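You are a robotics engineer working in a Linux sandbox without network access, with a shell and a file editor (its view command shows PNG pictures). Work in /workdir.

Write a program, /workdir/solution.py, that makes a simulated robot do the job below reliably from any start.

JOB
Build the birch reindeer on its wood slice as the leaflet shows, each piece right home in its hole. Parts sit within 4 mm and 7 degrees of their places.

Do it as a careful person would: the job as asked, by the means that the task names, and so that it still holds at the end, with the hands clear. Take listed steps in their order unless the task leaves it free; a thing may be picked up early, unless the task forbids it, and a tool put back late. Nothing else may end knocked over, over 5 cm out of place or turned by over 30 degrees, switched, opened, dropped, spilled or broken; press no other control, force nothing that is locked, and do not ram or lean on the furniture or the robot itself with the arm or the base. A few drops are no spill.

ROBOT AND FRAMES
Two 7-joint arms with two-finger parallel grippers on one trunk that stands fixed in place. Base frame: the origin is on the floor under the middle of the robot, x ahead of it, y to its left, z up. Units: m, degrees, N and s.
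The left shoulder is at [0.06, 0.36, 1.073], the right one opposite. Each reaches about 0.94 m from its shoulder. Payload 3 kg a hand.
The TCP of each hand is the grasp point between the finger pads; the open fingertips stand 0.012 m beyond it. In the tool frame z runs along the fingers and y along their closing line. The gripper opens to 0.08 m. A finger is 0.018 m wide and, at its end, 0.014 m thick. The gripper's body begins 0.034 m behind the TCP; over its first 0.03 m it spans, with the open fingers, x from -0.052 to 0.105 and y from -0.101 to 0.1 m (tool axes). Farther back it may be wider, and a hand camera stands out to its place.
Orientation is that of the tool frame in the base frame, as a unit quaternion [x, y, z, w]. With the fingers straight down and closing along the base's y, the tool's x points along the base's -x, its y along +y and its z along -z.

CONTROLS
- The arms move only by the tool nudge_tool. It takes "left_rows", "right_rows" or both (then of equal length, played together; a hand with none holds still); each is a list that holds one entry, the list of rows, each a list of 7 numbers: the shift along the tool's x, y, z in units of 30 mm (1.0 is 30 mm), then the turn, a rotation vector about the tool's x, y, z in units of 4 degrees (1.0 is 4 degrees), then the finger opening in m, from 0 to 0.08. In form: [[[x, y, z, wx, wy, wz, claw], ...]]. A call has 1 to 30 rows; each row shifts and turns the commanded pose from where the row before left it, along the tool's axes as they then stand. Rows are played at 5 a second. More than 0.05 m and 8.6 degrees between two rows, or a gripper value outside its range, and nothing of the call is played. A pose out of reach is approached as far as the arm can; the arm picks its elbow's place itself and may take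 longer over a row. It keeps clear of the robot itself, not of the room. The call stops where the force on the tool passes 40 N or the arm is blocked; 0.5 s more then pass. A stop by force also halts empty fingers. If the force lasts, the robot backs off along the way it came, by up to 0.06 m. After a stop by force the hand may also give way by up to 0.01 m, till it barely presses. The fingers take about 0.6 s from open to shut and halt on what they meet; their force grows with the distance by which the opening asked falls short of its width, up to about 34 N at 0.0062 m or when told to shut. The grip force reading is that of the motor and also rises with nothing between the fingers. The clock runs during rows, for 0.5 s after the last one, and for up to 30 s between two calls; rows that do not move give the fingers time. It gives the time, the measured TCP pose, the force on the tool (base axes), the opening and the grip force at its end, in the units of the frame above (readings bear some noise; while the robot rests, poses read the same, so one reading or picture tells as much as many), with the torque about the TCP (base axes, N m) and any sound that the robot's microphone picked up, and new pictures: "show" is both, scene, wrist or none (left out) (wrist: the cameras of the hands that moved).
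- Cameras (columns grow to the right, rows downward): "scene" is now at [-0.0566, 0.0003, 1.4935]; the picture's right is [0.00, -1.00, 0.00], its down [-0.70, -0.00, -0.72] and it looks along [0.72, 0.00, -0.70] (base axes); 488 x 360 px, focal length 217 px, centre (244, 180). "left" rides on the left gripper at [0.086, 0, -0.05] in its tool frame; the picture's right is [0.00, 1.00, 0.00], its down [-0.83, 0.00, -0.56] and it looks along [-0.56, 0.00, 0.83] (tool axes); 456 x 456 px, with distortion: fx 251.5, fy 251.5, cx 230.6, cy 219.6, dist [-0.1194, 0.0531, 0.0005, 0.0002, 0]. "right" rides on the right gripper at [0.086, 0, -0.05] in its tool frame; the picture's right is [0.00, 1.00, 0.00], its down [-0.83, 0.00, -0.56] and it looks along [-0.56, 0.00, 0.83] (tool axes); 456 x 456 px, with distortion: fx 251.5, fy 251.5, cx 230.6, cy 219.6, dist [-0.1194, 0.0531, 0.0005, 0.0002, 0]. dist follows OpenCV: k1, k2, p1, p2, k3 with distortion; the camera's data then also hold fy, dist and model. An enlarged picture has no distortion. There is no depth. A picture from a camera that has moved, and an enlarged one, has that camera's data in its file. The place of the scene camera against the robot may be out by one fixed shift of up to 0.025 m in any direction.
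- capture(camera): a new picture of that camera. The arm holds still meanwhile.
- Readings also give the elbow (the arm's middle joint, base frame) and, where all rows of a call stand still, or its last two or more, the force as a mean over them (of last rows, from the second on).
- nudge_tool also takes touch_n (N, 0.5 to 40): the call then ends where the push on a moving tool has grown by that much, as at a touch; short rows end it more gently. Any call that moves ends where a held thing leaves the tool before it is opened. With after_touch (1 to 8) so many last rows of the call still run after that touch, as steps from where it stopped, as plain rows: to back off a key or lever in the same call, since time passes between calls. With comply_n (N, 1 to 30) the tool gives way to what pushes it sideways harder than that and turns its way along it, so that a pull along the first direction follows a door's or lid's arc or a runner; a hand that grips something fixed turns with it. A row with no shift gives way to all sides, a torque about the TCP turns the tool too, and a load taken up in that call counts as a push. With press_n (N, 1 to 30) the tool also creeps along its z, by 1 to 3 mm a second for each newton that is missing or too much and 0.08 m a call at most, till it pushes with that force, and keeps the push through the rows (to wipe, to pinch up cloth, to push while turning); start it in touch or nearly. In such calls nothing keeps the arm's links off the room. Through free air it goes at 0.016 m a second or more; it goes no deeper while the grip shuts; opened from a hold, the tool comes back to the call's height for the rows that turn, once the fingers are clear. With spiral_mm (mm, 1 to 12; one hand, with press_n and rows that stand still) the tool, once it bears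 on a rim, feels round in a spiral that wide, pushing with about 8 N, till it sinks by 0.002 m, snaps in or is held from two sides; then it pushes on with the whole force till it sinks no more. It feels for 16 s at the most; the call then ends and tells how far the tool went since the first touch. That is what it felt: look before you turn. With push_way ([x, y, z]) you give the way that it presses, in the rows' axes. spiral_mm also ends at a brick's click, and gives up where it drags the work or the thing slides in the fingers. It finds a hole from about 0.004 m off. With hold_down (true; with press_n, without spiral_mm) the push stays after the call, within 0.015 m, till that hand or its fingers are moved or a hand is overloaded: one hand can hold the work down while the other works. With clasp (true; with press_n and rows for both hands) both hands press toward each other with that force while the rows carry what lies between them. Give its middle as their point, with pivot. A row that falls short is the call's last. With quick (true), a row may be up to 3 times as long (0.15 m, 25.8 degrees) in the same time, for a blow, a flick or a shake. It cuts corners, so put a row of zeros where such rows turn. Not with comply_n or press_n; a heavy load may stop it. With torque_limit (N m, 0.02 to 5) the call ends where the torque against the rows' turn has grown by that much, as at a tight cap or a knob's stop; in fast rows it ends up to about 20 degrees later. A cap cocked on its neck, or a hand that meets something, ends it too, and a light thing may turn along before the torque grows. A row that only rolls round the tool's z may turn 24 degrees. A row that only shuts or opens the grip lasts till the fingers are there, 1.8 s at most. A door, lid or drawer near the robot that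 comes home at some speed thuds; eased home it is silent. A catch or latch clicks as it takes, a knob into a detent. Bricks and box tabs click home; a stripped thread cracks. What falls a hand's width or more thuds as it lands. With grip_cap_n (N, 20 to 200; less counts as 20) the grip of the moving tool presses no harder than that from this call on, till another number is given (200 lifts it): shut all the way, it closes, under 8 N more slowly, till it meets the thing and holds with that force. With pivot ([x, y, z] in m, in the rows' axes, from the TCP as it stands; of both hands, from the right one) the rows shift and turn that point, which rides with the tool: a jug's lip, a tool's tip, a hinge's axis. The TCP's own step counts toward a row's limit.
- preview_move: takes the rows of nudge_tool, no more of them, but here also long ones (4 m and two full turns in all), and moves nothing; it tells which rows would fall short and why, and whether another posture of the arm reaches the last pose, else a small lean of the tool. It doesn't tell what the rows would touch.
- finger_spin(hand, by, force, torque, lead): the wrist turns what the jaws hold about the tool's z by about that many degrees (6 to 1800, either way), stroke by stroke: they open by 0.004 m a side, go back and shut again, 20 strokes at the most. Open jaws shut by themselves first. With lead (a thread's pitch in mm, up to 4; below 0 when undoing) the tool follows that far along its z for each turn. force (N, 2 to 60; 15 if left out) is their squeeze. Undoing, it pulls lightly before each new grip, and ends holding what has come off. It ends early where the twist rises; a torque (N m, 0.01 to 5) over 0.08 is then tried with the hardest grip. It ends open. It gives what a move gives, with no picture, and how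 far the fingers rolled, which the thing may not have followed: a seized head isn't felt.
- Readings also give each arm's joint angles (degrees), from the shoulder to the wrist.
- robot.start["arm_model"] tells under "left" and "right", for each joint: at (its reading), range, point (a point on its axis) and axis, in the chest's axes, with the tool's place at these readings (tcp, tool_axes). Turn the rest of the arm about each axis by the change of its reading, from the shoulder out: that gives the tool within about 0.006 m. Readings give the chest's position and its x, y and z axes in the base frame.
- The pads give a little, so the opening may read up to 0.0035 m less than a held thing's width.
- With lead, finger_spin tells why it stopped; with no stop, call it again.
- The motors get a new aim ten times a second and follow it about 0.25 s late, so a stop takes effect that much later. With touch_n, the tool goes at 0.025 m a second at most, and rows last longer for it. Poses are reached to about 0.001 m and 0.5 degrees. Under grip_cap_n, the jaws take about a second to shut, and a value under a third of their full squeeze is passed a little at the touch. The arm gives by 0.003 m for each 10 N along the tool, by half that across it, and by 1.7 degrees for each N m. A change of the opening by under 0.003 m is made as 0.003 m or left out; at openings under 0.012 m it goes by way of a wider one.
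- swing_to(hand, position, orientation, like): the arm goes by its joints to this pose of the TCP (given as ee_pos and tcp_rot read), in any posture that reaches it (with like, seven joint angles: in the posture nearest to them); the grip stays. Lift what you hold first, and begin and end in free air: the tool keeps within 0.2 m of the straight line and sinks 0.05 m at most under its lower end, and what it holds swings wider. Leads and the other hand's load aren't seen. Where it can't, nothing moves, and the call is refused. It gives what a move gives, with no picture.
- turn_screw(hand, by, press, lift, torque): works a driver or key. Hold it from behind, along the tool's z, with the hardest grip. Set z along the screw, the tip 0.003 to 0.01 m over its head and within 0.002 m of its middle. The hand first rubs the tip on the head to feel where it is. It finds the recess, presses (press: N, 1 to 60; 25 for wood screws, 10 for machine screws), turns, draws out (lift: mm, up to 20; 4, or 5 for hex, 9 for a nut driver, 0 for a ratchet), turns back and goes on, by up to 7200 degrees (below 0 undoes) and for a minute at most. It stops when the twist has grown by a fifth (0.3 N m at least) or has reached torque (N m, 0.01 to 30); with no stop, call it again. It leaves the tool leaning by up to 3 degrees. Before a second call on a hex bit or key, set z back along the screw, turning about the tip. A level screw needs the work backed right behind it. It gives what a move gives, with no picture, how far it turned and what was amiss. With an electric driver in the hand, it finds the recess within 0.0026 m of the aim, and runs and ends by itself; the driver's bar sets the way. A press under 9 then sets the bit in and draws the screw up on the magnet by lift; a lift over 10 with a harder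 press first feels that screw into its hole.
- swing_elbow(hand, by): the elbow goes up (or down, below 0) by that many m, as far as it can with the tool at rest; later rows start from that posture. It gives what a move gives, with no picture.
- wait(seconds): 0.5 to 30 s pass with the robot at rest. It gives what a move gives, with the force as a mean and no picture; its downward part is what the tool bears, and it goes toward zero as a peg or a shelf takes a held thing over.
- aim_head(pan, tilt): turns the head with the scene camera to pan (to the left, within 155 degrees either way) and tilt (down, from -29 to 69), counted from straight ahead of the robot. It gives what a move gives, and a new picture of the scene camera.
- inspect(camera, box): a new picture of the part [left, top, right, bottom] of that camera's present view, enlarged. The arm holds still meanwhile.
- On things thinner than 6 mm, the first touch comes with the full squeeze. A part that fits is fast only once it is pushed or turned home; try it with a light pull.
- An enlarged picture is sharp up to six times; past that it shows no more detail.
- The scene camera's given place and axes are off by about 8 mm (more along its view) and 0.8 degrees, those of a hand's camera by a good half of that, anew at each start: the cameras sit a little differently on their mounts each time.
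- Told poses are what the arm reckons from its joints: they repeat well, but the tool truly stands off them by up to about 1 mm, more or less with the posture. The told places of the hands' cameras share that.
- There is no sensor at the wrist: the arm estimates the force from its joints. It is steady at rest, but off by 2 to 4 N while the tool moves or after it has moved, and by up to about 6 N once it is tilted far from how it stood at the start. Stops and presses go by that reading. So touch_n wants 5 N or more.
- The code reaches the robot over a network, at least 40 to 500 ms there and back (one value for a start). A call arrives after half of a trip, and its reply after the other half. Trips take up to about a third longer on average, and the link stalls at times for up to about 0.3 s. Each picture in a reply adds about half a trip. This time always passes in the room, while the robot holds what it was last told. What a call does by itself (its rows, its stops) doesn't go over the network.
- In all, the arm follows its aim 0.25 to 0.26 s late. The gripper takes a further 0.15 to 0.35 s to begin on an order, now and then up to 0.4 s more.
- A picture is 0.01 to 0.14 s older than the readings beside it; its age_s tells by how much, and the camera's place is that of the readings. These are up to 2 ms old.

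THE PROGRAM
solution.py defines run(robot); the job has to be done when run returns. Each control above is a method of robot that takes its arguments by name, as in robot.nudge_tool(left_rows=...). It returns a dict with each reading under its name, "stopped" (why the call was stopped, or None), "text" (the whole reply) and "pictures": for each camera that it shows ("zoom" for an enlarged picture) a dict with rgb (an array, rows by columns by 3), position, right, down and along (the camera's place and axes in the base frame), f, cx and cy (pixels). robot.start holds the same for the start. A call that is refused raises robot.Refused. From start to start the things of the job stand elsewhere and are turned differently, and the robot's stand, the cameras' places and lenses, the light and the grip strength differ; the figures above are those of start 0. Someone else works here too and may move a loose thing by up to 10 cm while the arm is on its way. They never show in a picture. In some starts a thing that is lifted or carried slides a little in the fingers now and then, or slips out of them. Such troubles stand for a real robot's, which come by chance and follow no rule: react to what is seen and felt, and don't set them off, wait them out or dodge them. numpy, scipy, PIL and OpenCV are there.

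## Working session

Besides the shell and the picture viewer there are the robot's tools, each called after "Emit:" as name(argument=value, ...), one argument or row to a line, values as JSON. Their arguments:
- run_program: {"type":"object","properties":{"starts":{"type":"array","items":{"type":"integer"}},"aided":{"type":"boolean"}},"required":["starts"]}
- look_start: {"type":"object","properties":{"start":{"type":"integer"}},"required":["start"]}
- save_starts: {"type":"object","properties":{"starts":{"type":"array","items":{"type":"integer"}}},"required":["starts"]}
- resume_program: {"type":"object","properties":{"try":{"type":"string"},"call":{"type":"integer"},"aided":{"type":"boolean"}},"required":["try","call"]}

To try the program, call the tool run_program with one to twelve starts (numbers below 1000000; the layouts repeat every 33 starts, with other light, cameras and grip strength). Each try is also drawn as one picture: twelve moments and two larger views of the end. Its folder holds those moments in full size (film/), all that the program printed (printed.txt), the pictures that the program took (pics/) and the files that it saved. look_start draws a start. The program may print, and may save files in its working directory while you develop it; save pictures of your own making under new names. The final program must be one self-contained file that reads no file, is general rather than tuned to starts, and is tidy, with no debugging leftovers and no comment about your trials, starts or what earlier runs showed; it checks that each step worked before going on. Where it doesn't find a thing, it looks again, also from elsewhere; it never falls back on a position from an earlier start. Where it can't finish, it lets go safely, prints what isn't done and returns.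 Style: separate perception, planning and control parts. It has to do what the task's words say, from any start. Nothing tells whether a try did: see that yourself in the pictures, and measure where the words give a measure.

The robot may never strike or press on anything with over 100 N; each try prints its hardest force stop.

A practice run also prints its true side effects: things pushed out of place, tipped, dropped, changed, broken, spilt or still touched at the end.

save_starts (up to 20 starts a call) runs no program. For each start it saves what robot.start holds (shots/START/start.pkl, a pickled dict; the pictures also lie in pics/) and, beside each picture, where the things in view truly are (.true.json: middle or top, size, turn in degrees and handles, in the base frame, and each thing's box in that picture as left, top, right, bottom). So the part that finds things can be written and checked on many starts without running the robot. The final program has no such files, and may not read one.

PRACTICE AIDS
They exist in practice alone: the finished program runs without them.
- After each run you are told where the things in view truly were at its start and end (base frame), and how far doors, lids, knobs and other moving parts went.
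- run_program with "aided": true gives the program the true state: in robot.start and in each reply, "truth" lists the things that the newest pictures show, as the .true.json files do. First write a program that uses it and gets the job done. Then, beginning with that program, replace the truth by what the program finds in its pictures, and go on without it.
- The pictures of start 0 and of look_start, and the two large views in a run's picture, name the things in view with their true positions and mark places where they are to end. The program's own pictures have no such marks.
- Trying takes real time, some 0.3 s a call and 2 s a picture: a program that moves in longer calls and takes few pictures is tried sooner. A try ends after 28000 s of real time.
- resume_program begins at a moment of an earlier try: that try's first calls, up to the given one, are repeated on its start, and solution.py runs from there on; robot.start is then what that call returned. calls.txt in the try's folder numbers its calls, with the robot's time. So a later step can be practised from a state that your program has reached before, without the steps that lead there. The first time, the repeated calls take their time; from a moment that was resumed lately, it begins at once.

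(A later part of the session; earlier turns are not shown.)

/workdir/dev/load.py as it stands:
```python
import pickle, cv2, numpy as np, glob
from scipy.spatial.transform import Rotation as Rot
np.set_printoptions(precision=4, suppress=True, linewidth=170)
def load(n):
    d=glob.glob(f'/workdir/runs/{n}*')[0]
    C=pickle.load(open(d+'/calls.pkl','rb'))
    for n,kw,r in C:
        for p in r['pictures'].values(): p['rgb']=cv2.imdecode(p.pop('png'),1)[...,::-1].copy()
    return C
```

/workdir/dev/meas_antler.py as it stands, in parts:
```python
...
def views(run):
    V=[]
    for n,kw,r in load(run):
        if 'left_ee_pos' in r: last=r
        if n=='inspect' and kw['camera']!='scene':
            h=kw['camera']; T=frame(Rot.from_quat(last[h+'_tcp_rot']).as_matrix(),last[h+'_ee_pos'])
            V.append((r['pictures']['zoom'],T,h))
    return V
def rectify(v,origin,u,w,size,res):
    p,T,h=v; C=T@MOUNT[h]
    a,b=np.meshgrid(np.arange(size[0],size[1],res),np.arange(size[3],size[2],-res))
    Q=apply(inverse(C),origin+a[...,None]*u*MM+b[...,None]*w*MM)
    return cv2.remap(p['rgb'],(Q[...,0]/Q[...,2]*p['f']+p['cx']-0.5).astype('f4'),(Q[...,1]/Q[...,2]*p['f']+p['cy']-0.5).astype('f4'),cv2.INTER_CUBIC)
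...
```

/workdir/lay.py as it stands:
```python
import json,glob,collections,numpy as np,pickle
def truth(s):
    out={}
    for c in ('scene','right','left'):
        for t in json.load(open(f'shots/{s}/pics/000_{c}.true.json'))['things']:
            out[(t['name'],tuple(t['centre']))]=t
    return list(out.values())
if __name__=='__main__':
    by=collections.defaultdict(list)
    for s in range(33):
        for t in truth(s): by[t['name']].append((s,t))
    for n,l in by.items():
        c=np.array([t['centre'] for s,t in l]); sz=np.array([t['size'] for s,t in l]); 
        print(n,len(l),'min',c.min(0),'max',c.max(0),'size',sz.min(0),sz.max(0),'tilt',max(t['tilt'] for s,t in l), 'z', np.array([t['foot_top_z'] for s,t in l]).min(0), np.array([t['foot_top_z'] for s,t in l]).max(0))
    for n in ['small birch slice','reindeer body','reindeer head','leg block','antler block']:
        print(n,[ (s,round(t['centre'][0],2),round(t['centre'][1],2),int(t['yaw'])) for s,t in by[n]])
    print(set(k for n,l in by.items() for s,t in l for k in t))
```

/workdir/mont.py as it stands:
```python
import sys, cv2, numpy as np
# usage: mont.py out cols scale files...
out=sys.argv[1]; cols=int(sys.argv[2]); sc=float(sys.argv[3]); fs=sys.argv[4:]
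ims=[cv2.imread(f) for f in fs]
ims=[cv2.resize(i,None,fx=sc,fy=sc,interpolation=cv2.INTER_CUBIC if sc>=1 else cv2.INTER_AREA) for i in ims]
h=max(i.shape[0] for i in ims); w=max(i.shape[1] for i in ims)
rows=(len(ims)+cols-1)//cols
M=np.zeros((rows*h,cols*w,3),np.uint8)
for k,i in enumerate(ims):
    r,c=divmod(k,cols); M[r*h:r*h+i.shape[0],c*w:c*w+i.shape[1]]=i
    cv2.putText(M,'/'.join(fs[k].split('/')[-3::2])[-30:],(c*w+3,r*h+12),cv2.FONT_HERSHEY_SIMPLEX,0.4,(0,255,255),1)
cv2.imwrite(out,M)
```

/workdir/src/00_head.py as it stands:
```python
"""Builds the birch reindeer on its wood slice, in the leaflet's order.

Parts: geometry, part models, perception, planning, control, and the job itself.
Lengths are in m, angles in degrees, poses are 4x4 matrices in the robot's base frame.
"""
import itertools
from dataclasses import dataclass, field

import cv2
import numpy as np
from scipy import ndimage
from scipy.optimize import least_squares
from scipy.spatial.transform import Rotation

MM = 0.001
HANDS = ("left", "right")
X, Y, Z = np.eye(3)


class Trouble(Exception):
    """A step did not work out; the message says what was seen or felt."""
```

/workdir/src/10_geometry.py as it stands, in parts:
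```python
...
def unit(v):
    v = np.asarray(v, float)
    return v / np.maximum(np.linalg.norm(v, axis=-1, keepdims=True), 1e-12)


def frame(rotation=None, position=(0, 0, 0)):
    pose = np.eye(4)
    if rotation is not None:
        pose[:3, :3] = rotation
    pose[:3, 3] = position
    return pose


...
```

```bash
cd /workdir && cat dev/meas.py dev/meas_antler.py dev/ba0.py dev/e8.py; ls runs/013*/pics; cat runs/013*/printed.txt
```

```text
import sys; sys.path.insert(0,'dev')
from meas_antler import *
exec(open('dev/shapes_dev.py').read())
def proj(v,P):
    p,T,h=v; Q=apply(inverse(T@MOUNT[h]),P); return Q[:,:2]/Q[:,2:]*p['f']+[p['cx']-0.5,p['cy']-0.5],Q[:,2]
def fit(make,dims,pose,V,sig,out=None,extra=[],fixed=()):
    names=[n for n in dims if n not in fixed]; x=np.r_[np.zeros(6),[dims[n] for n in names]]; x0=x.copy(); sig=np.array(sig)
    def model(x): return make({**dims,**dict(zip(names,x[6:]))}),twisted(pose,x[:6]*sig)
    imgs=[cv2.GaussianBlur(v[0]['rgb'].astype('f4'),(0,0),0.7) for v in V]
    for reach in (2.5,2,1.5,1,0.7,0.5,0.5):
        sh,T=model(x); Ms=[]
        for v,img in zip(V,imgs):
            eye=(v[1]@MOUNT[v[2]])[:3,3]; E=placed_edge(T,sh.outline(T,eye)); uv,d=proj(v,E[:,0])
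            t=unit(proj(v,E[:,0]+1e-4*E[:,1])[0]-uv); n=t[:,::-1]*[1,-1]
            dk=proj(v,E[:,0]+1e-4*E[:,2])[0]-uv; n=n*np.where((n*dk).sum(1)>0,-1,1)[:,None]
            ok=~hidden(eye,E[:,0],[s.at(T) for s in sh.solids]+extra)&(uv>4).all(1)&(uv<451).all(1)&(E[:,0,2]>0.7425)
            for s in sh.solids: ok&=s.at(T).distance(E[:,0])>-0.0002
            o,st=find_edges(img,uv,n,np.abs(E[:,2]).sum(1)>0,max(3,reach*MM*v[0]['f']/d.mean()))
            ok&=st>0.025; Ms.append((ok,n,uv+o[:,None]*n,eye))
        def res(x):
            sh,T=model(x); r=[]
            for v,(ok,n,tg,eye) in zip(V,Ms):
                uv,d=proj(v,apply(T,sh.outline(T,eye)[:,0])); r.append((((uv-tg)*n).sum(1)*d/v[0]['f']/MM)[ok])
            return np.r_[np.concatenate(r),x[:6]*0.2,(x[6:]-x0[6:])*0.02]
        s=least_squares(res,x,loss='cauchy',f_scale=reach/5,diff_step=None,x_scale=1.0,max_nfev=15); x=s.x
    sh,T=model(x)
    print({n:round(float(a),2) for n,a in zip(names,x[6:])},'pos',T[:3,3],Rot.from_matrix(T[:3,:3]).as_euler('xyz',degrees=True).round(2),'med',np.median(abs(s.fun)).round(3),len(s.fun))
    if out is not None:
        for v,(ok,n,tg,eye) in zip(V,Ms):
            im=(255*(v[0]['rgb']/255.)**0.7).astype('u1').copy(); uv,d=proj(v,apply(T,sh.outline(T,eye)[:,0]))
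            for q in uv[ok]: cv2.circle(im,tuple(int(a*16) for a in q),16,(0,255,0),-1,cv2.LINE_AA,4)
            out.append(im)
    return T
def mk_head(d):
    L=log(d['r'],d['L'],14.5); e=log_ends(d['r'],d['L'],14.5)
    e+=[draped(slot(d['sx'],s*d['sy'],d['sl'],d['sw']),d['r']) for s in(1,-1)]
    e+=[circle((d['L']/2,0,d['nz']),d['nr'],X,24,True)]
    eyes=[ball(d['er']).at(shift(d['ex']*MM,s*d['ey']*MM,d['ez']*MM)) for s in (1,-1)]
    return Shape([L]+eyes,e,[L]+eyes)
def mk_body(d):
    L=log(d['r'],d['L'],17.5); e=log_ends(d['r'],d['L'],17.5)
    e+=[draped(circle((d['nx'],0,0),d['nr'],Z,36,True),d['r']),draped(circle((d['tx'],0,0),d['tr'],Z,20,True),d['r'])]
    return Shape([L],e,[L])
def mk_pin(d):
    b=ball(d['r']); p=rod(d['pr'],-24,0)
    return Shape([b,p],[],[b,p])
def mk_collar(d):
    o=rod(d['r'],-7,d['h']-7)
    return Shape([o],[circle((0,0,d['h']-7),d['r']),circle((0,0,d['h']-7),d['ri'],dark=True)],[o])
def mk_antler(d):
    S=[bar((d['b0'],0),(d['bx'],d['bz']),d['bw'],d['t']),bar((d['a0'],17),(d['ax'],d['az']),d['aw'],d['t']),bar((d['c0'],35),(d['cx'],d['cz']),d['cw'],d['t']),bar((d['i0'],26),(d['ix'],d['iz']),d['iw'],d['t'])]
    return Shape(S,[e for s,n in zip(S,(58,26,26,24)) for e in box_edges_n(s,n)])
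def box_edges_n(solid,n):
    corners = np.array(list(itertools.product(*zip(solid.low, solid.high)))); edges=[]
    for a, b in itertools.combinations(corners, 2):
        if np.count_nonzero(a != b) == 1: edges.append(segment(apply(solid.pose, a) / MM, apply(solid.pose, b) / MM, n//2 if a[2]!=b[2] else 3))
    return edges
if __name__=='__main__':
    V=views('008'); out=[]
    flat=[.003,.003,.001,.002,.002,.05]
    fit(mk_head,dict(r=19.5,L=72,sx=-14,sy=8,sl=9,sw=4.6,nz=0,nr=2.8,ex=12,ey=13.5,ez=13.5,er=2.8),shift(.655,.171,.7545)@turn(Z,263),[V[i] for i in(0,1,2,9)],flat,out)
    fit(mk_body,dict(r=25.5,L=135,nx=50,nr=8.3,tx=-55,tr=2.8),shift(.599,-.196,.7575)@turn(Z,105),V[10:13],flat,out)
    fit(lambda d:peg(d['r'],60,d['c']),dict(r=8,c=2),shift(.706,.203,.77),V[3:6],[.003,.003,.001,.01,.01,1e-5],out)
    fit(mk_collar,dict(r=15,h=14,ri=9),shift(.738,.154,.747),V[6:8],[.003,.003,1e-5,1e-5,1e-5,1e-5],out)
    fit(mk_pin,dict(r=10,pr=2.5),shift(.823,-.155,.7665),V[16:19],[.003,.003,.003,.01,.01,1e-5],out)
    fit(mk_pin,dict(r=11,pr=2.5),shift(.807,.073,.77),V[20:22],[.003,.003,.003,.01,.01,1e-5],out)
    A=dict(b0=0,bx=22.1,bz=54.2,bw=7,t=4,a0=8,ax=33,az=24.3,aw=5.7,c0=15,cx=37.4,cz=42.1,cw=5.7,i0=8,ix=1.8,iz=49,iw=5)
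    u=turn(Z,-8)
    fit(mk_antler,A,shift(.742,-.195,.7605)@u@shift(-.0168),[V[13],V[14]],[1e-5,.002,1e-5,.02,1e-5,.02],out,[box((-500,-500,0),(1500,500,761))])
    fit(mk_antler,A,shift(.736,-.239,.7605)@u@shift(-.0168),[V[13],V[15],V[19]],[1e-5,.002,1e-5,.02,1e-5,.02],out,[box((-500,-500,0),(1500,500,761))])
    sel=[out[i] for i in(0,2,4,8,11,13,18,20)]
    cv2.imwrite('pics/m4.png',np.vstack([np.hstack(sel[:4]),np.hstack(sel[4:])])[...,::-1])
import sys; sys.path.insert(0,'dev')
from load import *
exec(open('src/00_head.py').read()+open('src/10_geometry.py').read())
a=np.radians(34.2); M=frame(np.array([[0,1,0],[-np.cos(a),0,-np.sin(a)],[-np.sin(a),0,np.cos(a)]]).T,[0.086,0,-0.05])
MOUNT={'left':twisted(M,np.r_[np.array([0.9941,-3.2817,-0.2345])*MM,np.radians([-0.6112,-0.3468,0.0514])]),
       'right':twisted(M,np.r_[np.array([3.5466,-0.6651,7.4974])*MM,np.radians([0.0439,0.0642,0.19])])}
def views(run):
    V=[]
    for n,kw,r in load(run):
        if 'left_ee_pos' in r: last=r
        if n=='inspect' and kw['camera']!='scene':
            h=kw['camera']; T=frame(Rot.from_quat(last[h+'_tcp_rot']).as_matrix(),last[h+'_ee_pos'])
            V.append((r['pictures']['zoom'],T,h))
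    return V
def rectify(v,origin,u,w,size,res):
    p,T,h=v; C=T@MOUNT[h]
    a,b=np.meshgrid(np.arange(size[0],size[1],res),np.arange(size[3],size[2],-res))
    Q=apply(inverse(C),origin+a[...,None]*u*MM+b[...,None]*w*MM)
    return cv2.remap(p['rgb'],(Q[...,0]/Q[...,2]*p['f']+p['cx']-0.5).astype('f4'),(Q[...,1]/Q[...,2]*p['f']+p['cy']-0.5).astype('f4'),cv2.INTER_CUBIC)
if __name__=='__main__':
    V=views('008'); print(len(V))
    u=turn(Z,-8)[:3,0]; out=[]
    for k,c in [(14,(0.742,-0.195)),(15,(0.736,-0.239)),(19,(0.736,-0.239))]:
        cam=(V[k][1]@MOUNT['right'])[:3,3]; n=np.cross(Z,u); n=n*np.sign(n@(cam-np.r_[c,0]))
        im=rectify(V[k],np.r_[c,0.74]+n*0.002,u,Z,(-30,30,10,85),1/8)
        im=(255*(im/255.)**0.55).astype('u1')
        for x in range(-30,30,10): cv2.line(im,((x+30)*8,0),((x+30)*8,600),(0,255,0),1)
        for z in range(20,85,10): cv2.line(im,(0,(85-z)*8),(480,(85-z)*8),(0,255,0),1)
        out.append(im)
    cv2.imwrite('pics/m4.png',np.hstack(out)[...,::-1])
import sys; sys.path.insert(0,'dev')
from load import *
from scipy.optimize import least_squares
from scipy import ndimage as ndi
def holes(p):
    g=cv2.GaussianBlur(p['rgb'].astype(np.float32).mean(2),(0,0),1.0)
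    rgb=cv2.GaussianBlur(p['rgb'].astype(np.float32),(0,0),2)
    bg=cv2.morphologyEx(g,cv2.MORPH_CLOSE,cv2.getStructuringElement(cv2.MORPH_ELLIPSE,(61,61)))
    l,n=ndi.label(g<0.5*bg); out=[]
    for i in range(1,n+1):
        mm=ndi.binary_fill_holes(l==i)
        if not 250<mm.sum()<2500: continue
        ring=ndi.binary_dilation(mm,iterations=9)&~ndi.binary_dilation(mm,iterations=4)
        if np.mean(rgb[ring][:,0]>1.05*rgb[ring][:,2])<0.98: continue
        c=cv2.findContours(mm.astype(np.uint8),0,1)[0][0][:,0].astype(np.float32)
        e=cv2.fitEllipse(c); t=np.linspace(0,2*np.pi,60,endpoint=False); a=np.radians(e[2]); A=np.array([[np.cos(a),-np.sin(a)],[np.sin(a),np.cos(a)]])
        P=e[0]+np.c_[e[1][0]/2*np.cos(t),e[1][1]/2*np.sin(t)]@A.T; N=np.c_[np.cos(t)/e[1][0],np.sin(t)/e[1][1]]@A.T; N/=np.linalg.norm(N,axis=1)[:,None]
        s=np.arange(-4,4.01,0.25); Q=P[:,None]+s[None,:,None]*N[:,None]
        pr=ndi.map_coordinates(g,[Q[...,1],Q[...,0]],order=3); d=np.gradient(pr,axis=1); d=np.maximum(d-0.5*d.max(1,keepdims=True),0)
        E=P+N*((d*s).sum(1)/d.sum(1))[:,None]
        e=cv2.fitEllipse(E.astype(np.float32)); out.append([*e[0],max(e[1])/2])
    return np.array(out)
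if __name__=='__main__':
  C=load(sys.argv[1]); hand=sys.argv[2]
  V=[]
  for n,kw,r in C:
    if hand+'_ee_pos' in r: last=r
    if n=='inspect' and kw['camera']==hand:
        p=r['pictures']['zoom']; H=holes(p)
        if len(V)>=10 or kw['box'][1]==140: continue
        if len(H)!=4: print('skip',len(H)); continue
        Rc=np.c_[p['right'],p['down'],p['along']]
        d=np.c_[(H[:,0]-p['cx'])/p['f'],(H[:,1]-p['cy'])/p['f'],np.ones(4)]@Rc.T
        X=p['position']+d*((0.764-p['position'][2])/d[:,2])[:,None]
        c=X.mean(0); o=np.argsort(np.arctan2(*(X-c)[:,:2].T[::-1])); 
        V.append((p,H[o],np.array(last[hand+'_ee_pos']),Rot.from_quat(last[hand+'_tcp_rot']).as_matrix(),X[o]))
        print(c, H[:,2].mean()/p['f']*np.linalg.norm(c-p['position']))
  a=np.radians(34.2); M=np.array([[0,1,0],[-np.cos(a),0,-np.sin(a)],[-np.sin(a),0,np.cos(a)]]).T
  for mode in('cam','tcp'):
    def res(x):
        out=[]
        for p,H,t,R,_ in V:
            if mode=='cam': Rc=Rot.from_matrix(np.c_[p['right'],p['down'],p['along']]).as_matrix(); pc=p['position']
            else: Rc=R@M; pc=t+R@[0.086,0,-0.05]
            pc=pc+Rc@x[:3]; Rc=Rc@Rot.from_rotvec(x[3:6]).as_matrix()
            Q=(x[6:].reshape(4,3)-pc)@Rc
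            out.append(((Q[:,:2]/Q[:,2:]-(H[:,:2]+0.5-[p['cx'],p['cy']])/p['f'])*Q[:,2:]*1000).ravel())
        return np.concatenate(out)
    s=least_squares(res,np.r_[np.zeros(6),V[0][4].ravel()],x_scale=0.001)
    X=s.x[6:].reshape(4,3)
    print(mode,s.x[:3]*1000,np.degrees(s.x[3:6]),'rms',np.sqrt(np.mean(s.fun**2)),X.mean(0),np.linalg.norm(X-np.roll(X,1,0),axis=1))
    print(s.fun.reshape(-1,4,2).mean(1).T)
def T_(p, R=np.eye(3)):
    T = np.eye(4); T[:3, :3] = R; T[:3, 3] = p; return T
def run(robot):
    b = Bot(robot)
    def go(h, T, dz=0, **kw): return b.go(h, T[:3, 3] + [0, 0, dz], T[:3, :3], **kw)
    def shot(h, T, dist, yaw, pitch, size, off=0):
        R = tool(yaw, pitch); p = np.array(T) - R @ (CAM_P + dist * (ry(off) @ CAM_A))
        b.go(h, p, R); b.still(h, 4); aim(h, T, size)
    def aim(h, T, size):
        p, R = b.pose(h); q = R.T @ (np.array(T) - p) - CAM_P
        z = q @ CAM_A; u = 230 + 251 * q[1] / z; v = 220 + 251 * (q @ [-0.827, 0, -0.562]) / z
        k = max(38, int(251 * size / z)); b.note(robot.inspect(camera=h, box=[int(max(0,u - k)), int(max(0,v - k)), int(min(456,u + k)), int(min(456,v + k))]))
    def pick(h, G, w, up=0.1):
        b.go(h, b.pose(h)[0] * [1, 1, 0] + [0, 0, 1.04], claw=w)
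        go(h, G, 1.04 - G[2, 3]); go(h, G, 0.05); b.still(h, 3); go(h, G, 0.0, step=0.015); b.still(h, 3); go(h, G)
        b.still(h, 1, claw=0.0); b.show(h, 'shut', G[:3, 3]); b.move(h, b.cmd[h][0] + [0, 0, 0.03], step=0.01); go(h, G, 1.04 - G[2, 3])
    def mate(h, G, tip, name, w, look=None, depth=0.022, size=0.035, way=np.array([0, 0, -1.]), most=8):
        # G: tool pose at which the tip is at the mouth
        A = G.copy(); A[:3, 3] -= way * 0.04; go(h, A, max(0, 1.04 - A[2, 3])); go(h, A)
        A[:3, 3] += way * 0.035; go(h, A, step=0.015); b.still(h, 7); go(h, A); b.still(h, 7); b.show(h, 'above', G[:3, 3])
        aim(h, tip, size); print(tr_of(b, name))
        if look: shot(look[0], tip, *look[1:], size)
        b.move(h, b.cmd[h][0] + way * 0.009, step=0.0015); b.show(h, 'in', G[:3, 3])
        for k in range(most):
            if (b.cmd[h][0] - b.pose(h)[0]) @ way > 0.002: break
            b.move(h, b.cmd[h][0] + way * 0.003, step=0.0015)
        b.show(h, 'in', G[:3, 3]); print('cmd', (b.cmd[h][0] - G[:3, 3]) * 1000)
        if (b.pose(h)[0] - G[:3, 3]) @ way < 0.006: raise RuntimeError('jam')
        b.move(h, b.cmd[h][0] - way * 0.002)
        aim(h, tip, size); print(tr_of(b, name))
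        b.still(h, 1, claw=w); b.show(h, 'open', G[:3, 3])
        p, R = b.pose(h); b.go(h, p - R[:, 2] * 0.05, step=0.015)
        aim(h, tip, size * 1.5); print(tr_of(b, name))
        if look: aim(look[0], tip, size)
    def park(h): 
        b.go(h, b.pose(h)[0] * [1, 1, 0] + [0, 0, 1.08]); b.go(h, [0.55, 0.36 if h == 'left' else -0.36, 1.08], tool(0))
    park('left')
    g = T_([0.008, 0, 0.028], tool(0)); A = T_([0.7254, -0.1925, 0.7605], rz(-8.3))
    pick('right', A @ g, 0.03)
    b.go('right', [0.62, -0.05, 0.98], tool(-10)); b.still('right', 4)
    for a in [(0.25, -100, 45), (0.25, -60, 45)]:
        shot('left', [0.62, -0.05, 0.965], *a, 0.045); shot('left', [0.612, -0.05, 0.94], *a, 0.01)
    aim('right', [0.612, -0.05, 0.955], 0.03)
    park('left')
    mate('right', A @ T_([0, 0, 0.0155]) @ g, A[:3, 3], 'brown antler', 0.03, size=0.03)
    g = T_([0, 0, 0], tool(10, 25))
    pick('right', T_([0.8235, -0.1557, 0.7665]) @ g, 0.04)
    b.go('right', [0.62, -0.05, 0.98], tool(-10, 25)); b.still('right', 4)
    shot('left', [0.62, -0.05, 0.965], 0.2, -100, 45, 0.01)
    aim('right', [0.62, -0.05, 0.965], 0.025)
    park('right')
    h = 'left'; R = tool(-4)
    b.go(h, [0.6824, 0.0236, 0.9], R, claw=0.07); b.go(h, [0.6824, 0.0236, 0.782], R, step=0.02); b.still(h, 3); b.show(h, 'over')
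    for k in range(7):
        b.move(h, b.cmd[h][0] - [0, 0, 0.002]); b.show(h, 'down')
    b.move(h, b.cmd[h][0] + [-0.03, 0, 0], step=0.005); b.show(h, 'drag')
    b.note(robot.capture(camera=h)); print(tr_of(b, 'small birch slice'))
    b.move(h, b.cmd[h][0], tool(26), turn=3); b.show(h, 'turn')
    b.note(robot.capture(camera=h)); print(tr_of(b, 'small birch slice'))
    b.move(h, b.cmd[h][0] + [0, 0, 0.05])
000_left.json
000_left.png
000_right.json
000_right.png
000_scene.json
000_scene.png
022_zoom.json
022_zoom.png
025_zoom.json
025_zoom.png
029_zoom.json
029_zoom.png
033_zoom.json
033_zoom.png
034_zoom.json
034_zoom.png
046_zoom.json
046_zoom.png
056_zoom.json
056_zoom.png
059_zoom.json
059_zoom.png
079_zoom.json
079_zoom.png
080_zoom.json
080_zoom.png
097_left.json
097_left.png
100_left.json
100_left.png
shut t 16.6 p [0.1 0.8 0.3] F [-1.1, 0.7, -1.5] w 0.0041 32.7 []
above t 59.0 p [ 0.1 -0.1  4.4] F [-0.5, 1.6, -1.0] w 0.0041 32.6 []
[([0.737, -0.239, 0.781], -8.0, 1, [0.744, 0.817]), ([0.742, -0.195, 0.8], -8.0, 1, [0.764, 0.837])]
in t 61.9 p [ 0.4  0.1 -4.7] F [-1.6, 1.7, 0.1] w 0.0041 33.1 []
in t 69.6 p [  0.8   0.5 -15.5] F [-4.9, -0.3, 7.2] w 0.0041 33.1 []
cmd [  0.   0. -19.]
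[([0.737, -0.239, 0.781], -8.0, 1, [0.744, 0.817]), ([0.743, -0.194, 0.781], -8.0, 1, [0.744, 0.817])]
open t 73.3 p [  0.9   0.5 -15.5] F [-2.2, 0.7, -0.5] w 0.03 0.0 []
[([0.737, -0.239, 0.781], -8.0, 1, [0.744, 0.817]), ([0.743, -0.194, 0.781], -8.0, 1, [0.744, 0.817])]
shut t 89.1 p [0.5 0.1 0. ] F [-1.5, 2.2, 1.2] w 0.0185 33.1 []
over t 116.0 p [682.   23.9 782.5] F [-0.9, -1.4, -0.6] w 0.0701 0.1 []
down t 117.1 p [682.1  24.  780.3] F [-0.6, -1.3, -0.7] w 0.0701 0.0 []
down t 118.2 p [682.1  24.2 778.3] F [-1.2, -1.9, -0.8] w 0.0701 0.1 []
STOP stopped in row 1 (left hand): the force on the tool passed its limit at 40 N (the readings are from after the stop); the commanded pose is now the measured one
down t 119.8 p [682.   24.  776.6] F [-0.1, -2.4, -1.2] w 0.0701 0.0 ['stops so far: 1, the hardest at 40 N', 'stopped in row 1 (left hand): the force on the tool passed its limit at 40 N (the readings are from after the stop); the commanded pose is now the measured one']
down t 121.0 p [681.8  24.  776.4] F [-2.1, -1.5, 2.9] w 0.0701 0.1 ['stops so far: 1, the hardest at 40 N']
down t 122.1 p [681.8  24.  776.4] F [-4.1, -0.5, 6.8] w 0.0701 0.0 ['stops so far: 1, the hardest at 40 N']
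down t 123.2 p [681.8  24.  776.4] F [-6.0, 0.7, 10.8] w 0.0701 0.0 ['stops so far: 1, the hardest at 40 N']
down t 124.4 p [681.8  24.  776.4] F [-8.1, 1.8, 14.9] w 0.0701 0.1 ['stops so far: 1, the hardest at 40 N']
drag t 126.8 p [655.2  22.9 776.5] F [2.2, -2.1, 13.5] w 0.0698 0.0 ['stops so far: 1, the hardest at 40 N']
[([0.658, 0.022, 0.752], -93.0, 0, [0.74, 0.764])]
STOP stopped in row 11 (left hand): the force on the tool passed its limit at 40 N (the readings are from after the stop); the commanded pose is now the measured one
turn t 130.5 p [656.   24.3 776.6] F [-0.5, -0.9, 0.3] w 0.0701 0.2 ['stops so far: 2, the hardest at 40 N', 'stopped in row 11 (left hand): the force on the tool passed its limit at 40 N (the readings are from after the stop); the commanded pose is now the measured one']
[([0.656, 0.022, 0.752], -91.0, 0, [0.74, 0.764])]
```

View /workdir/start0/pics/000_scene.png

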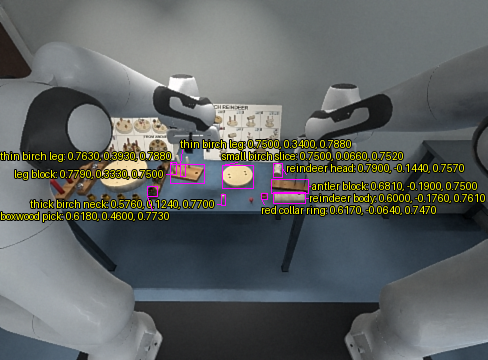

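```bash
cd /workdir && d=$(ls -d runs/013*) && python mont.py pics/m1.png 3 1 $d/pics/022_zoom.png $d/pics/025_zoom.png $d/pics/033_zoom.png $d/pics/034_zoom.png $d/pics/079_zoom.png $d/pics/080_zoom.png && echo ok
```

```text
ok
```

View /workdir/pics/m1.png

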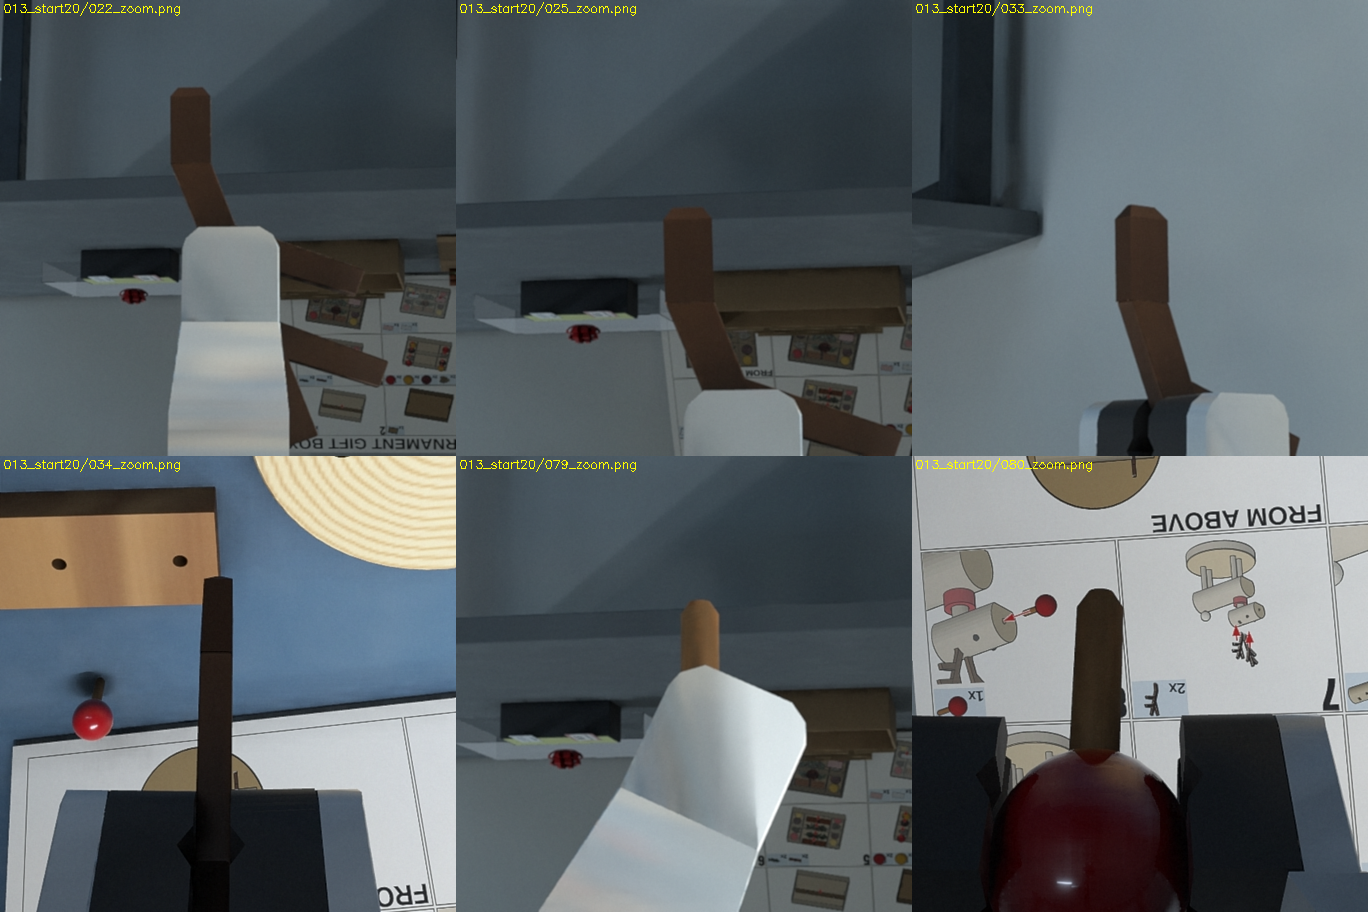

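```bash
cd /workdir && cat > dev/meas_tab.py <<'E'
import sys; sys.path.insert(0,'dev')
from meas_antler import *
V=views('013'); print(len(V))
C=load('013'); TR=[]
for n,kw,r in C:
    if 'left_ee_pos' in r: last=r
    if n=='inspect': TR.append(frame(Rot.from_quat(last['right_tcp_rot']).as_matrix(),last['right_ee_pos']))
out=[]
for k in (1,8):
    T=TR[k]; o=T[:3,3]+T[:3,1]*(0.002 if k==1 else 0)
    u,w=(-T[:3,0],-T[:3,2]) if k==1 else (unit(T[:3,0]*[1,1,0]),Z)
    im=rectify(V[k],o,u,w,(-20,10,-50,-10) if k==1 else (-15,15,-35,5),1/16)
    im=np.clip(255*(im/255.)**0.55*1.3,0,255).astype('u1')
    for x in range(0,30,5): cv2.line(im,(x*16,0),(x*16,640),(0,255,0),1)
    for z in range(0,40,5): cv2.line(im,(0,z*16),(480,z*16),(0,255,0),1)
    out.append(im)
cv2.imwrite('pics/m4.png',np.hstack(out)[...,::-1])
import pickle
s=pickle.load(open('shots/0/start.pkl','rb')); print(s['arm_model']); print([k for k in s])
E
python dev/meas_tab.py; python lay.py | cut -c1-260 | head -24
```

```text
10
{'left': {'at': [8.37, 14.22, 5.1, 111.4, -1.58, 54.49, 14.19], 'range': [[-164.0, 164.0], [-99.0, 99.0], [-164.0, 164.0], [6.0, 174.0], [-164.0, 164.0], [-33.0, 179.0], [-209.0, 119.0]], 'point': [[0.06, 0.36, 0.0], [0.06, 0.36, 0.0], [0.1368, 0.3487, 0.3063], [0.2146, 0.3299, 0.2861], [0.5644, 0.2436, 0.1299], [0.5644, 0.2436, 0.1299], [0.6496, 0.222, 0.0228]], 'axis': [[0.0, 0.0, -1.0], [0.1455, 0.9894, 0.0], [-0.2431, 0.0358, -0.9693], [0.2302, 0.9729, -0.0218], [-0.7886, 0.1997, 0.5816], [0.2458, 0.9693, 0.0005], [0.0008, -0.0008, 1.0]], 'slides': [False, False, False, False, False, False, False], 'tcp': [0.6495, 0.2221, -0.0772], 'tool_axes': [[-1.0, 0.0007, 0.0008], [0.0007, 1.0, 0.0008], [-0.0008, 0.0008, -1.0]]}, 'right': {'at': [7.45, -2.4, 4.66, 132.59, 0.24, 49.8, 11.89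], 'range': [[-164.0, 164.0], [-99.0, 99.0], [-164.0, 164.0], [6.0, 174.0], [-164.0, 164.0], [-33.0, 179.0], [-209.0, 119.0]], 'point': [[0.06, -0.36, 0.0], [0.06, -0.36, 0.0], [0.0469, -0.3617, 0.3157], [0.1275, -0.3444, 0.3192], [0.4665, -0.2724, 0.1343], [0.4665, -0.2724, 0.1343], [0.5526, -0.2542, 0.0274]], 'axis': [[0.0, 0.0, 1.0], [-0.1297, 0.9916, 0.0], [-0.0415, -0.0054, 0.9991], [-0.2097, 0.9778, -0.0034], [0.7473, 0.158, -0.6454], [-0.207, 0.9783, -0.0002], [0.0002, -0.0001, -1.0]], 'slides': [False, False, False, False, False, False, False], 'tcp': [0.5526, -0.2542, -0.0726], 'tool_axes': [[-1.0, -0.001, -0.0001], [-0.001, 1.0, -0.0001], [0.0002, -0.0001, -1.0]]}}
['stopped', 'text', 't', 'left_ee_pos', 'left_tcp_rot', 'left_ft_force', 'left_wrist_torque', 'left_width', 'left_grip_force', 'left_joint angles', 'left_elbow', 'right_ee_pos', 'right_tcp_rot', 'right_ft_force', 'right_wrist_torque', 'right_width', 'right_grip_force', 'right_joint angles', 'right_elbow', 'chest position', 'chest axes', 'head pan, tilt', 'pictures', 'arm_model']
small birch slice 33 min [ 0.678 -0.087  0.752] max [0.835 0.167 0.752] size [0.156 0.156 0.024] [0.156 0.156 0.024] tilt 0 z [0.74  0.764] [0.74  0.764]
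thin birch leg 128 min [0.577 0.115 0.788] max [0.877 0.491 0.788] size [0.012 0.012 0.085] [0.012 0.012 0.085] tilt 0 z [0.746 0.831] [0.746 0.831]
reindeer body 33 min [ 0.572 -0.308  0.761] max [ 0.853 -0.021  0.761] size [0.135 0.051 0.043] [0.135 0.051 0.043] tilt 0 z [0.74  0.783] [0.74  0.783]
thick birch neck 33 min [ 0.554 -0.024  0.77 ] max [0.879 0.45  0.77 ] size [0.016 0.016 0.06 ] [0.016 0.016 0.06 ] tilt 0 z [0.74 0.8 ] [0.74 0.8 ]
red collar ring 33 min [ 0.545 -0.064  0.747] max [0.889 0.359 0.747] size [0.03  0.03  0.014] [0.03  0.03  0.014] tilt 0 z [0.74  0.754] [0.74  0.754]
reindeer head 33 min [ 0.579 -0.144  0.757] max [0.839 0.354 0.757] size [0.072 0.039 0.034] [0.072 0.039 0.034] tilt 0 z [0.74  0.774] [0.74  0.774]
brown antler 66 min [ 0.677 -0.352  0.781] max [ 0.875 -0.081  0.781] size [0.042 0.004 0.072] [0.042 0.004 0.072] tilt 1 z [0.744 0.817] [0.744 0.817]
red nose 33 min [ 0.577 -0.345  0.758] max [0.903 0.257 0.758] size [0.02  0.02  0.036] [0.02  0.02  0.036] tilt 0 z [0.74  0.777] [0.74  0.777]
white pompom tail 33 min [ 0.546 -0.357  0.76 ] max [0.859 0.302 0.76 ] size [0.022 0.022 0.041] [0.022 0.022 0.041] tilt 0 z [0.74  0.781] [0.74  0.781]
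antler block 25 min [ 0.655 -0.282  0.75 ] max [ 0.856 -0.056  0.75 ] size [0.05  0.176 0.02 ] [0.05  0.176 0.02 ] tilt 0 z [0.74 0.76] [0.74 0.76]
leg block 27 min [0.607 0.118 0.75 ] max [0.784 0.415 0.75 ] size [0.15  0.095 0.02 ] [0.15  0.095 0.02 ] tilt 0 z [0.74 0.76] [0.74 0.76]
boxwood pick 41 min [0.618 0.36  0.773] max [0.746 0.56  0.773] size [0.044 0.042 0.055] [0.044 0.042 0.055] tilt 0 z [0.746 0.801] [0.746 0.801]
brass candle cup 8 min [0.647 0.485 0.756] max [0.647 0.775 0.756] size [0.04  0.04  0.032] [0.04  0.04  0.032] tilt 0 z [0.74  0.772] [0.74  0.772]
silver ball pick 1 min [0.695 0.762 0.773] max [0.695 0.762 0.773] size [0.032 0.032 0.055] [0.032 0.032 0.055] tilt 0 z [0.746 0.801] [0.746 0.801]
tall red candle 1 min [0.67  0.84  0.801] max [0.67  0.84  0.801] size [0.022 0.021 0.11 ] [0.022 0.021 0.11 ] tilt 0 z [0.746 0.856] [0.746 0.856]
small birch slice [(0, 0.75, 0.07, 105), (1, 0.74, 0.02, -90), (2, 0.72, 0.08, -90), (3, 0.72, 0.12, 175), (4, 0.76, 0.12, -90), (5, 0.78, 0.07, 48), (6, 0.73, -0.03, -89), (7, 0.79, 0.04, 81), (8, 0.76, -0.03, 83), (9, 0.83, 0.17, 176), (10, 0.72, 0.09, -100)
reindeer body [(0, 0.6, -0.18, 91), (1, 0.6, -0.31, -106), (2, 0.58, -0.13, 92), (3, 0.59, -0.09, 90), (4, 0.62, -0.02, -89), (5, 0.64, -0.15, -109), (6, 0.63, -0.25, -91), (7, 0.66, -0.17, -81), (8, 0.59, -0.2, 117), (9, 0.66, -0.09, -97), (10, 0.6, -0.1, 82)
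reindeer head [(0, 0.79, -0.14, -11), (1, 0.59, -0.01, 40), (2, 0.64, 0.23, -36), (3, 0.58, 0.04, -90), (4, 0.82, 0.24, 23), (5, 0.81, 0.27, 89), (6, 0.84, 0.14, 27), (7, 0.64, 0.03, -22), (8, 0.6, 0.09, 83), (9, 0.69, 0.1, -109), (10, 0.76, 0.35, 71), (11, 0.
leg block [(0, 0.78, 0.33, -104), (1, 0.65, 0.21, -91), (2, 0.71, 0.38, -81), (3, 0.73, 0.39, -110), (6, 0.69, 0.27, -79), (7, 0.7, 0.32, -95), (8, 0.69, 0.26, -68), (9, 0.7, 0.41, -124), (10, 0.66, 0.35, -89), (12, 0.73, 0.32, -70), (13, 0.78, 0.38, -75), (14
antler block [(0, 0.68, -0.19, -9), (2, 0.72, -0.12, -5), (3, 0.7, -0.13, 7), (4, 0.8, -0.09, -23), (5, 0.74, -0.15, -4), (7, 0.74, -0.17, 0), (10, 0.72, -0.13, -13), (11, 0.75, -0.25, -14), (12, 0.73, -0.19, 3), (13, 0.75, -0.11, -12), (14, 0.69, -0.22, -2), 
{'yaw', 'name', 'box', 'size', 'foot_top_z', 'tilt', 'centre'}
```

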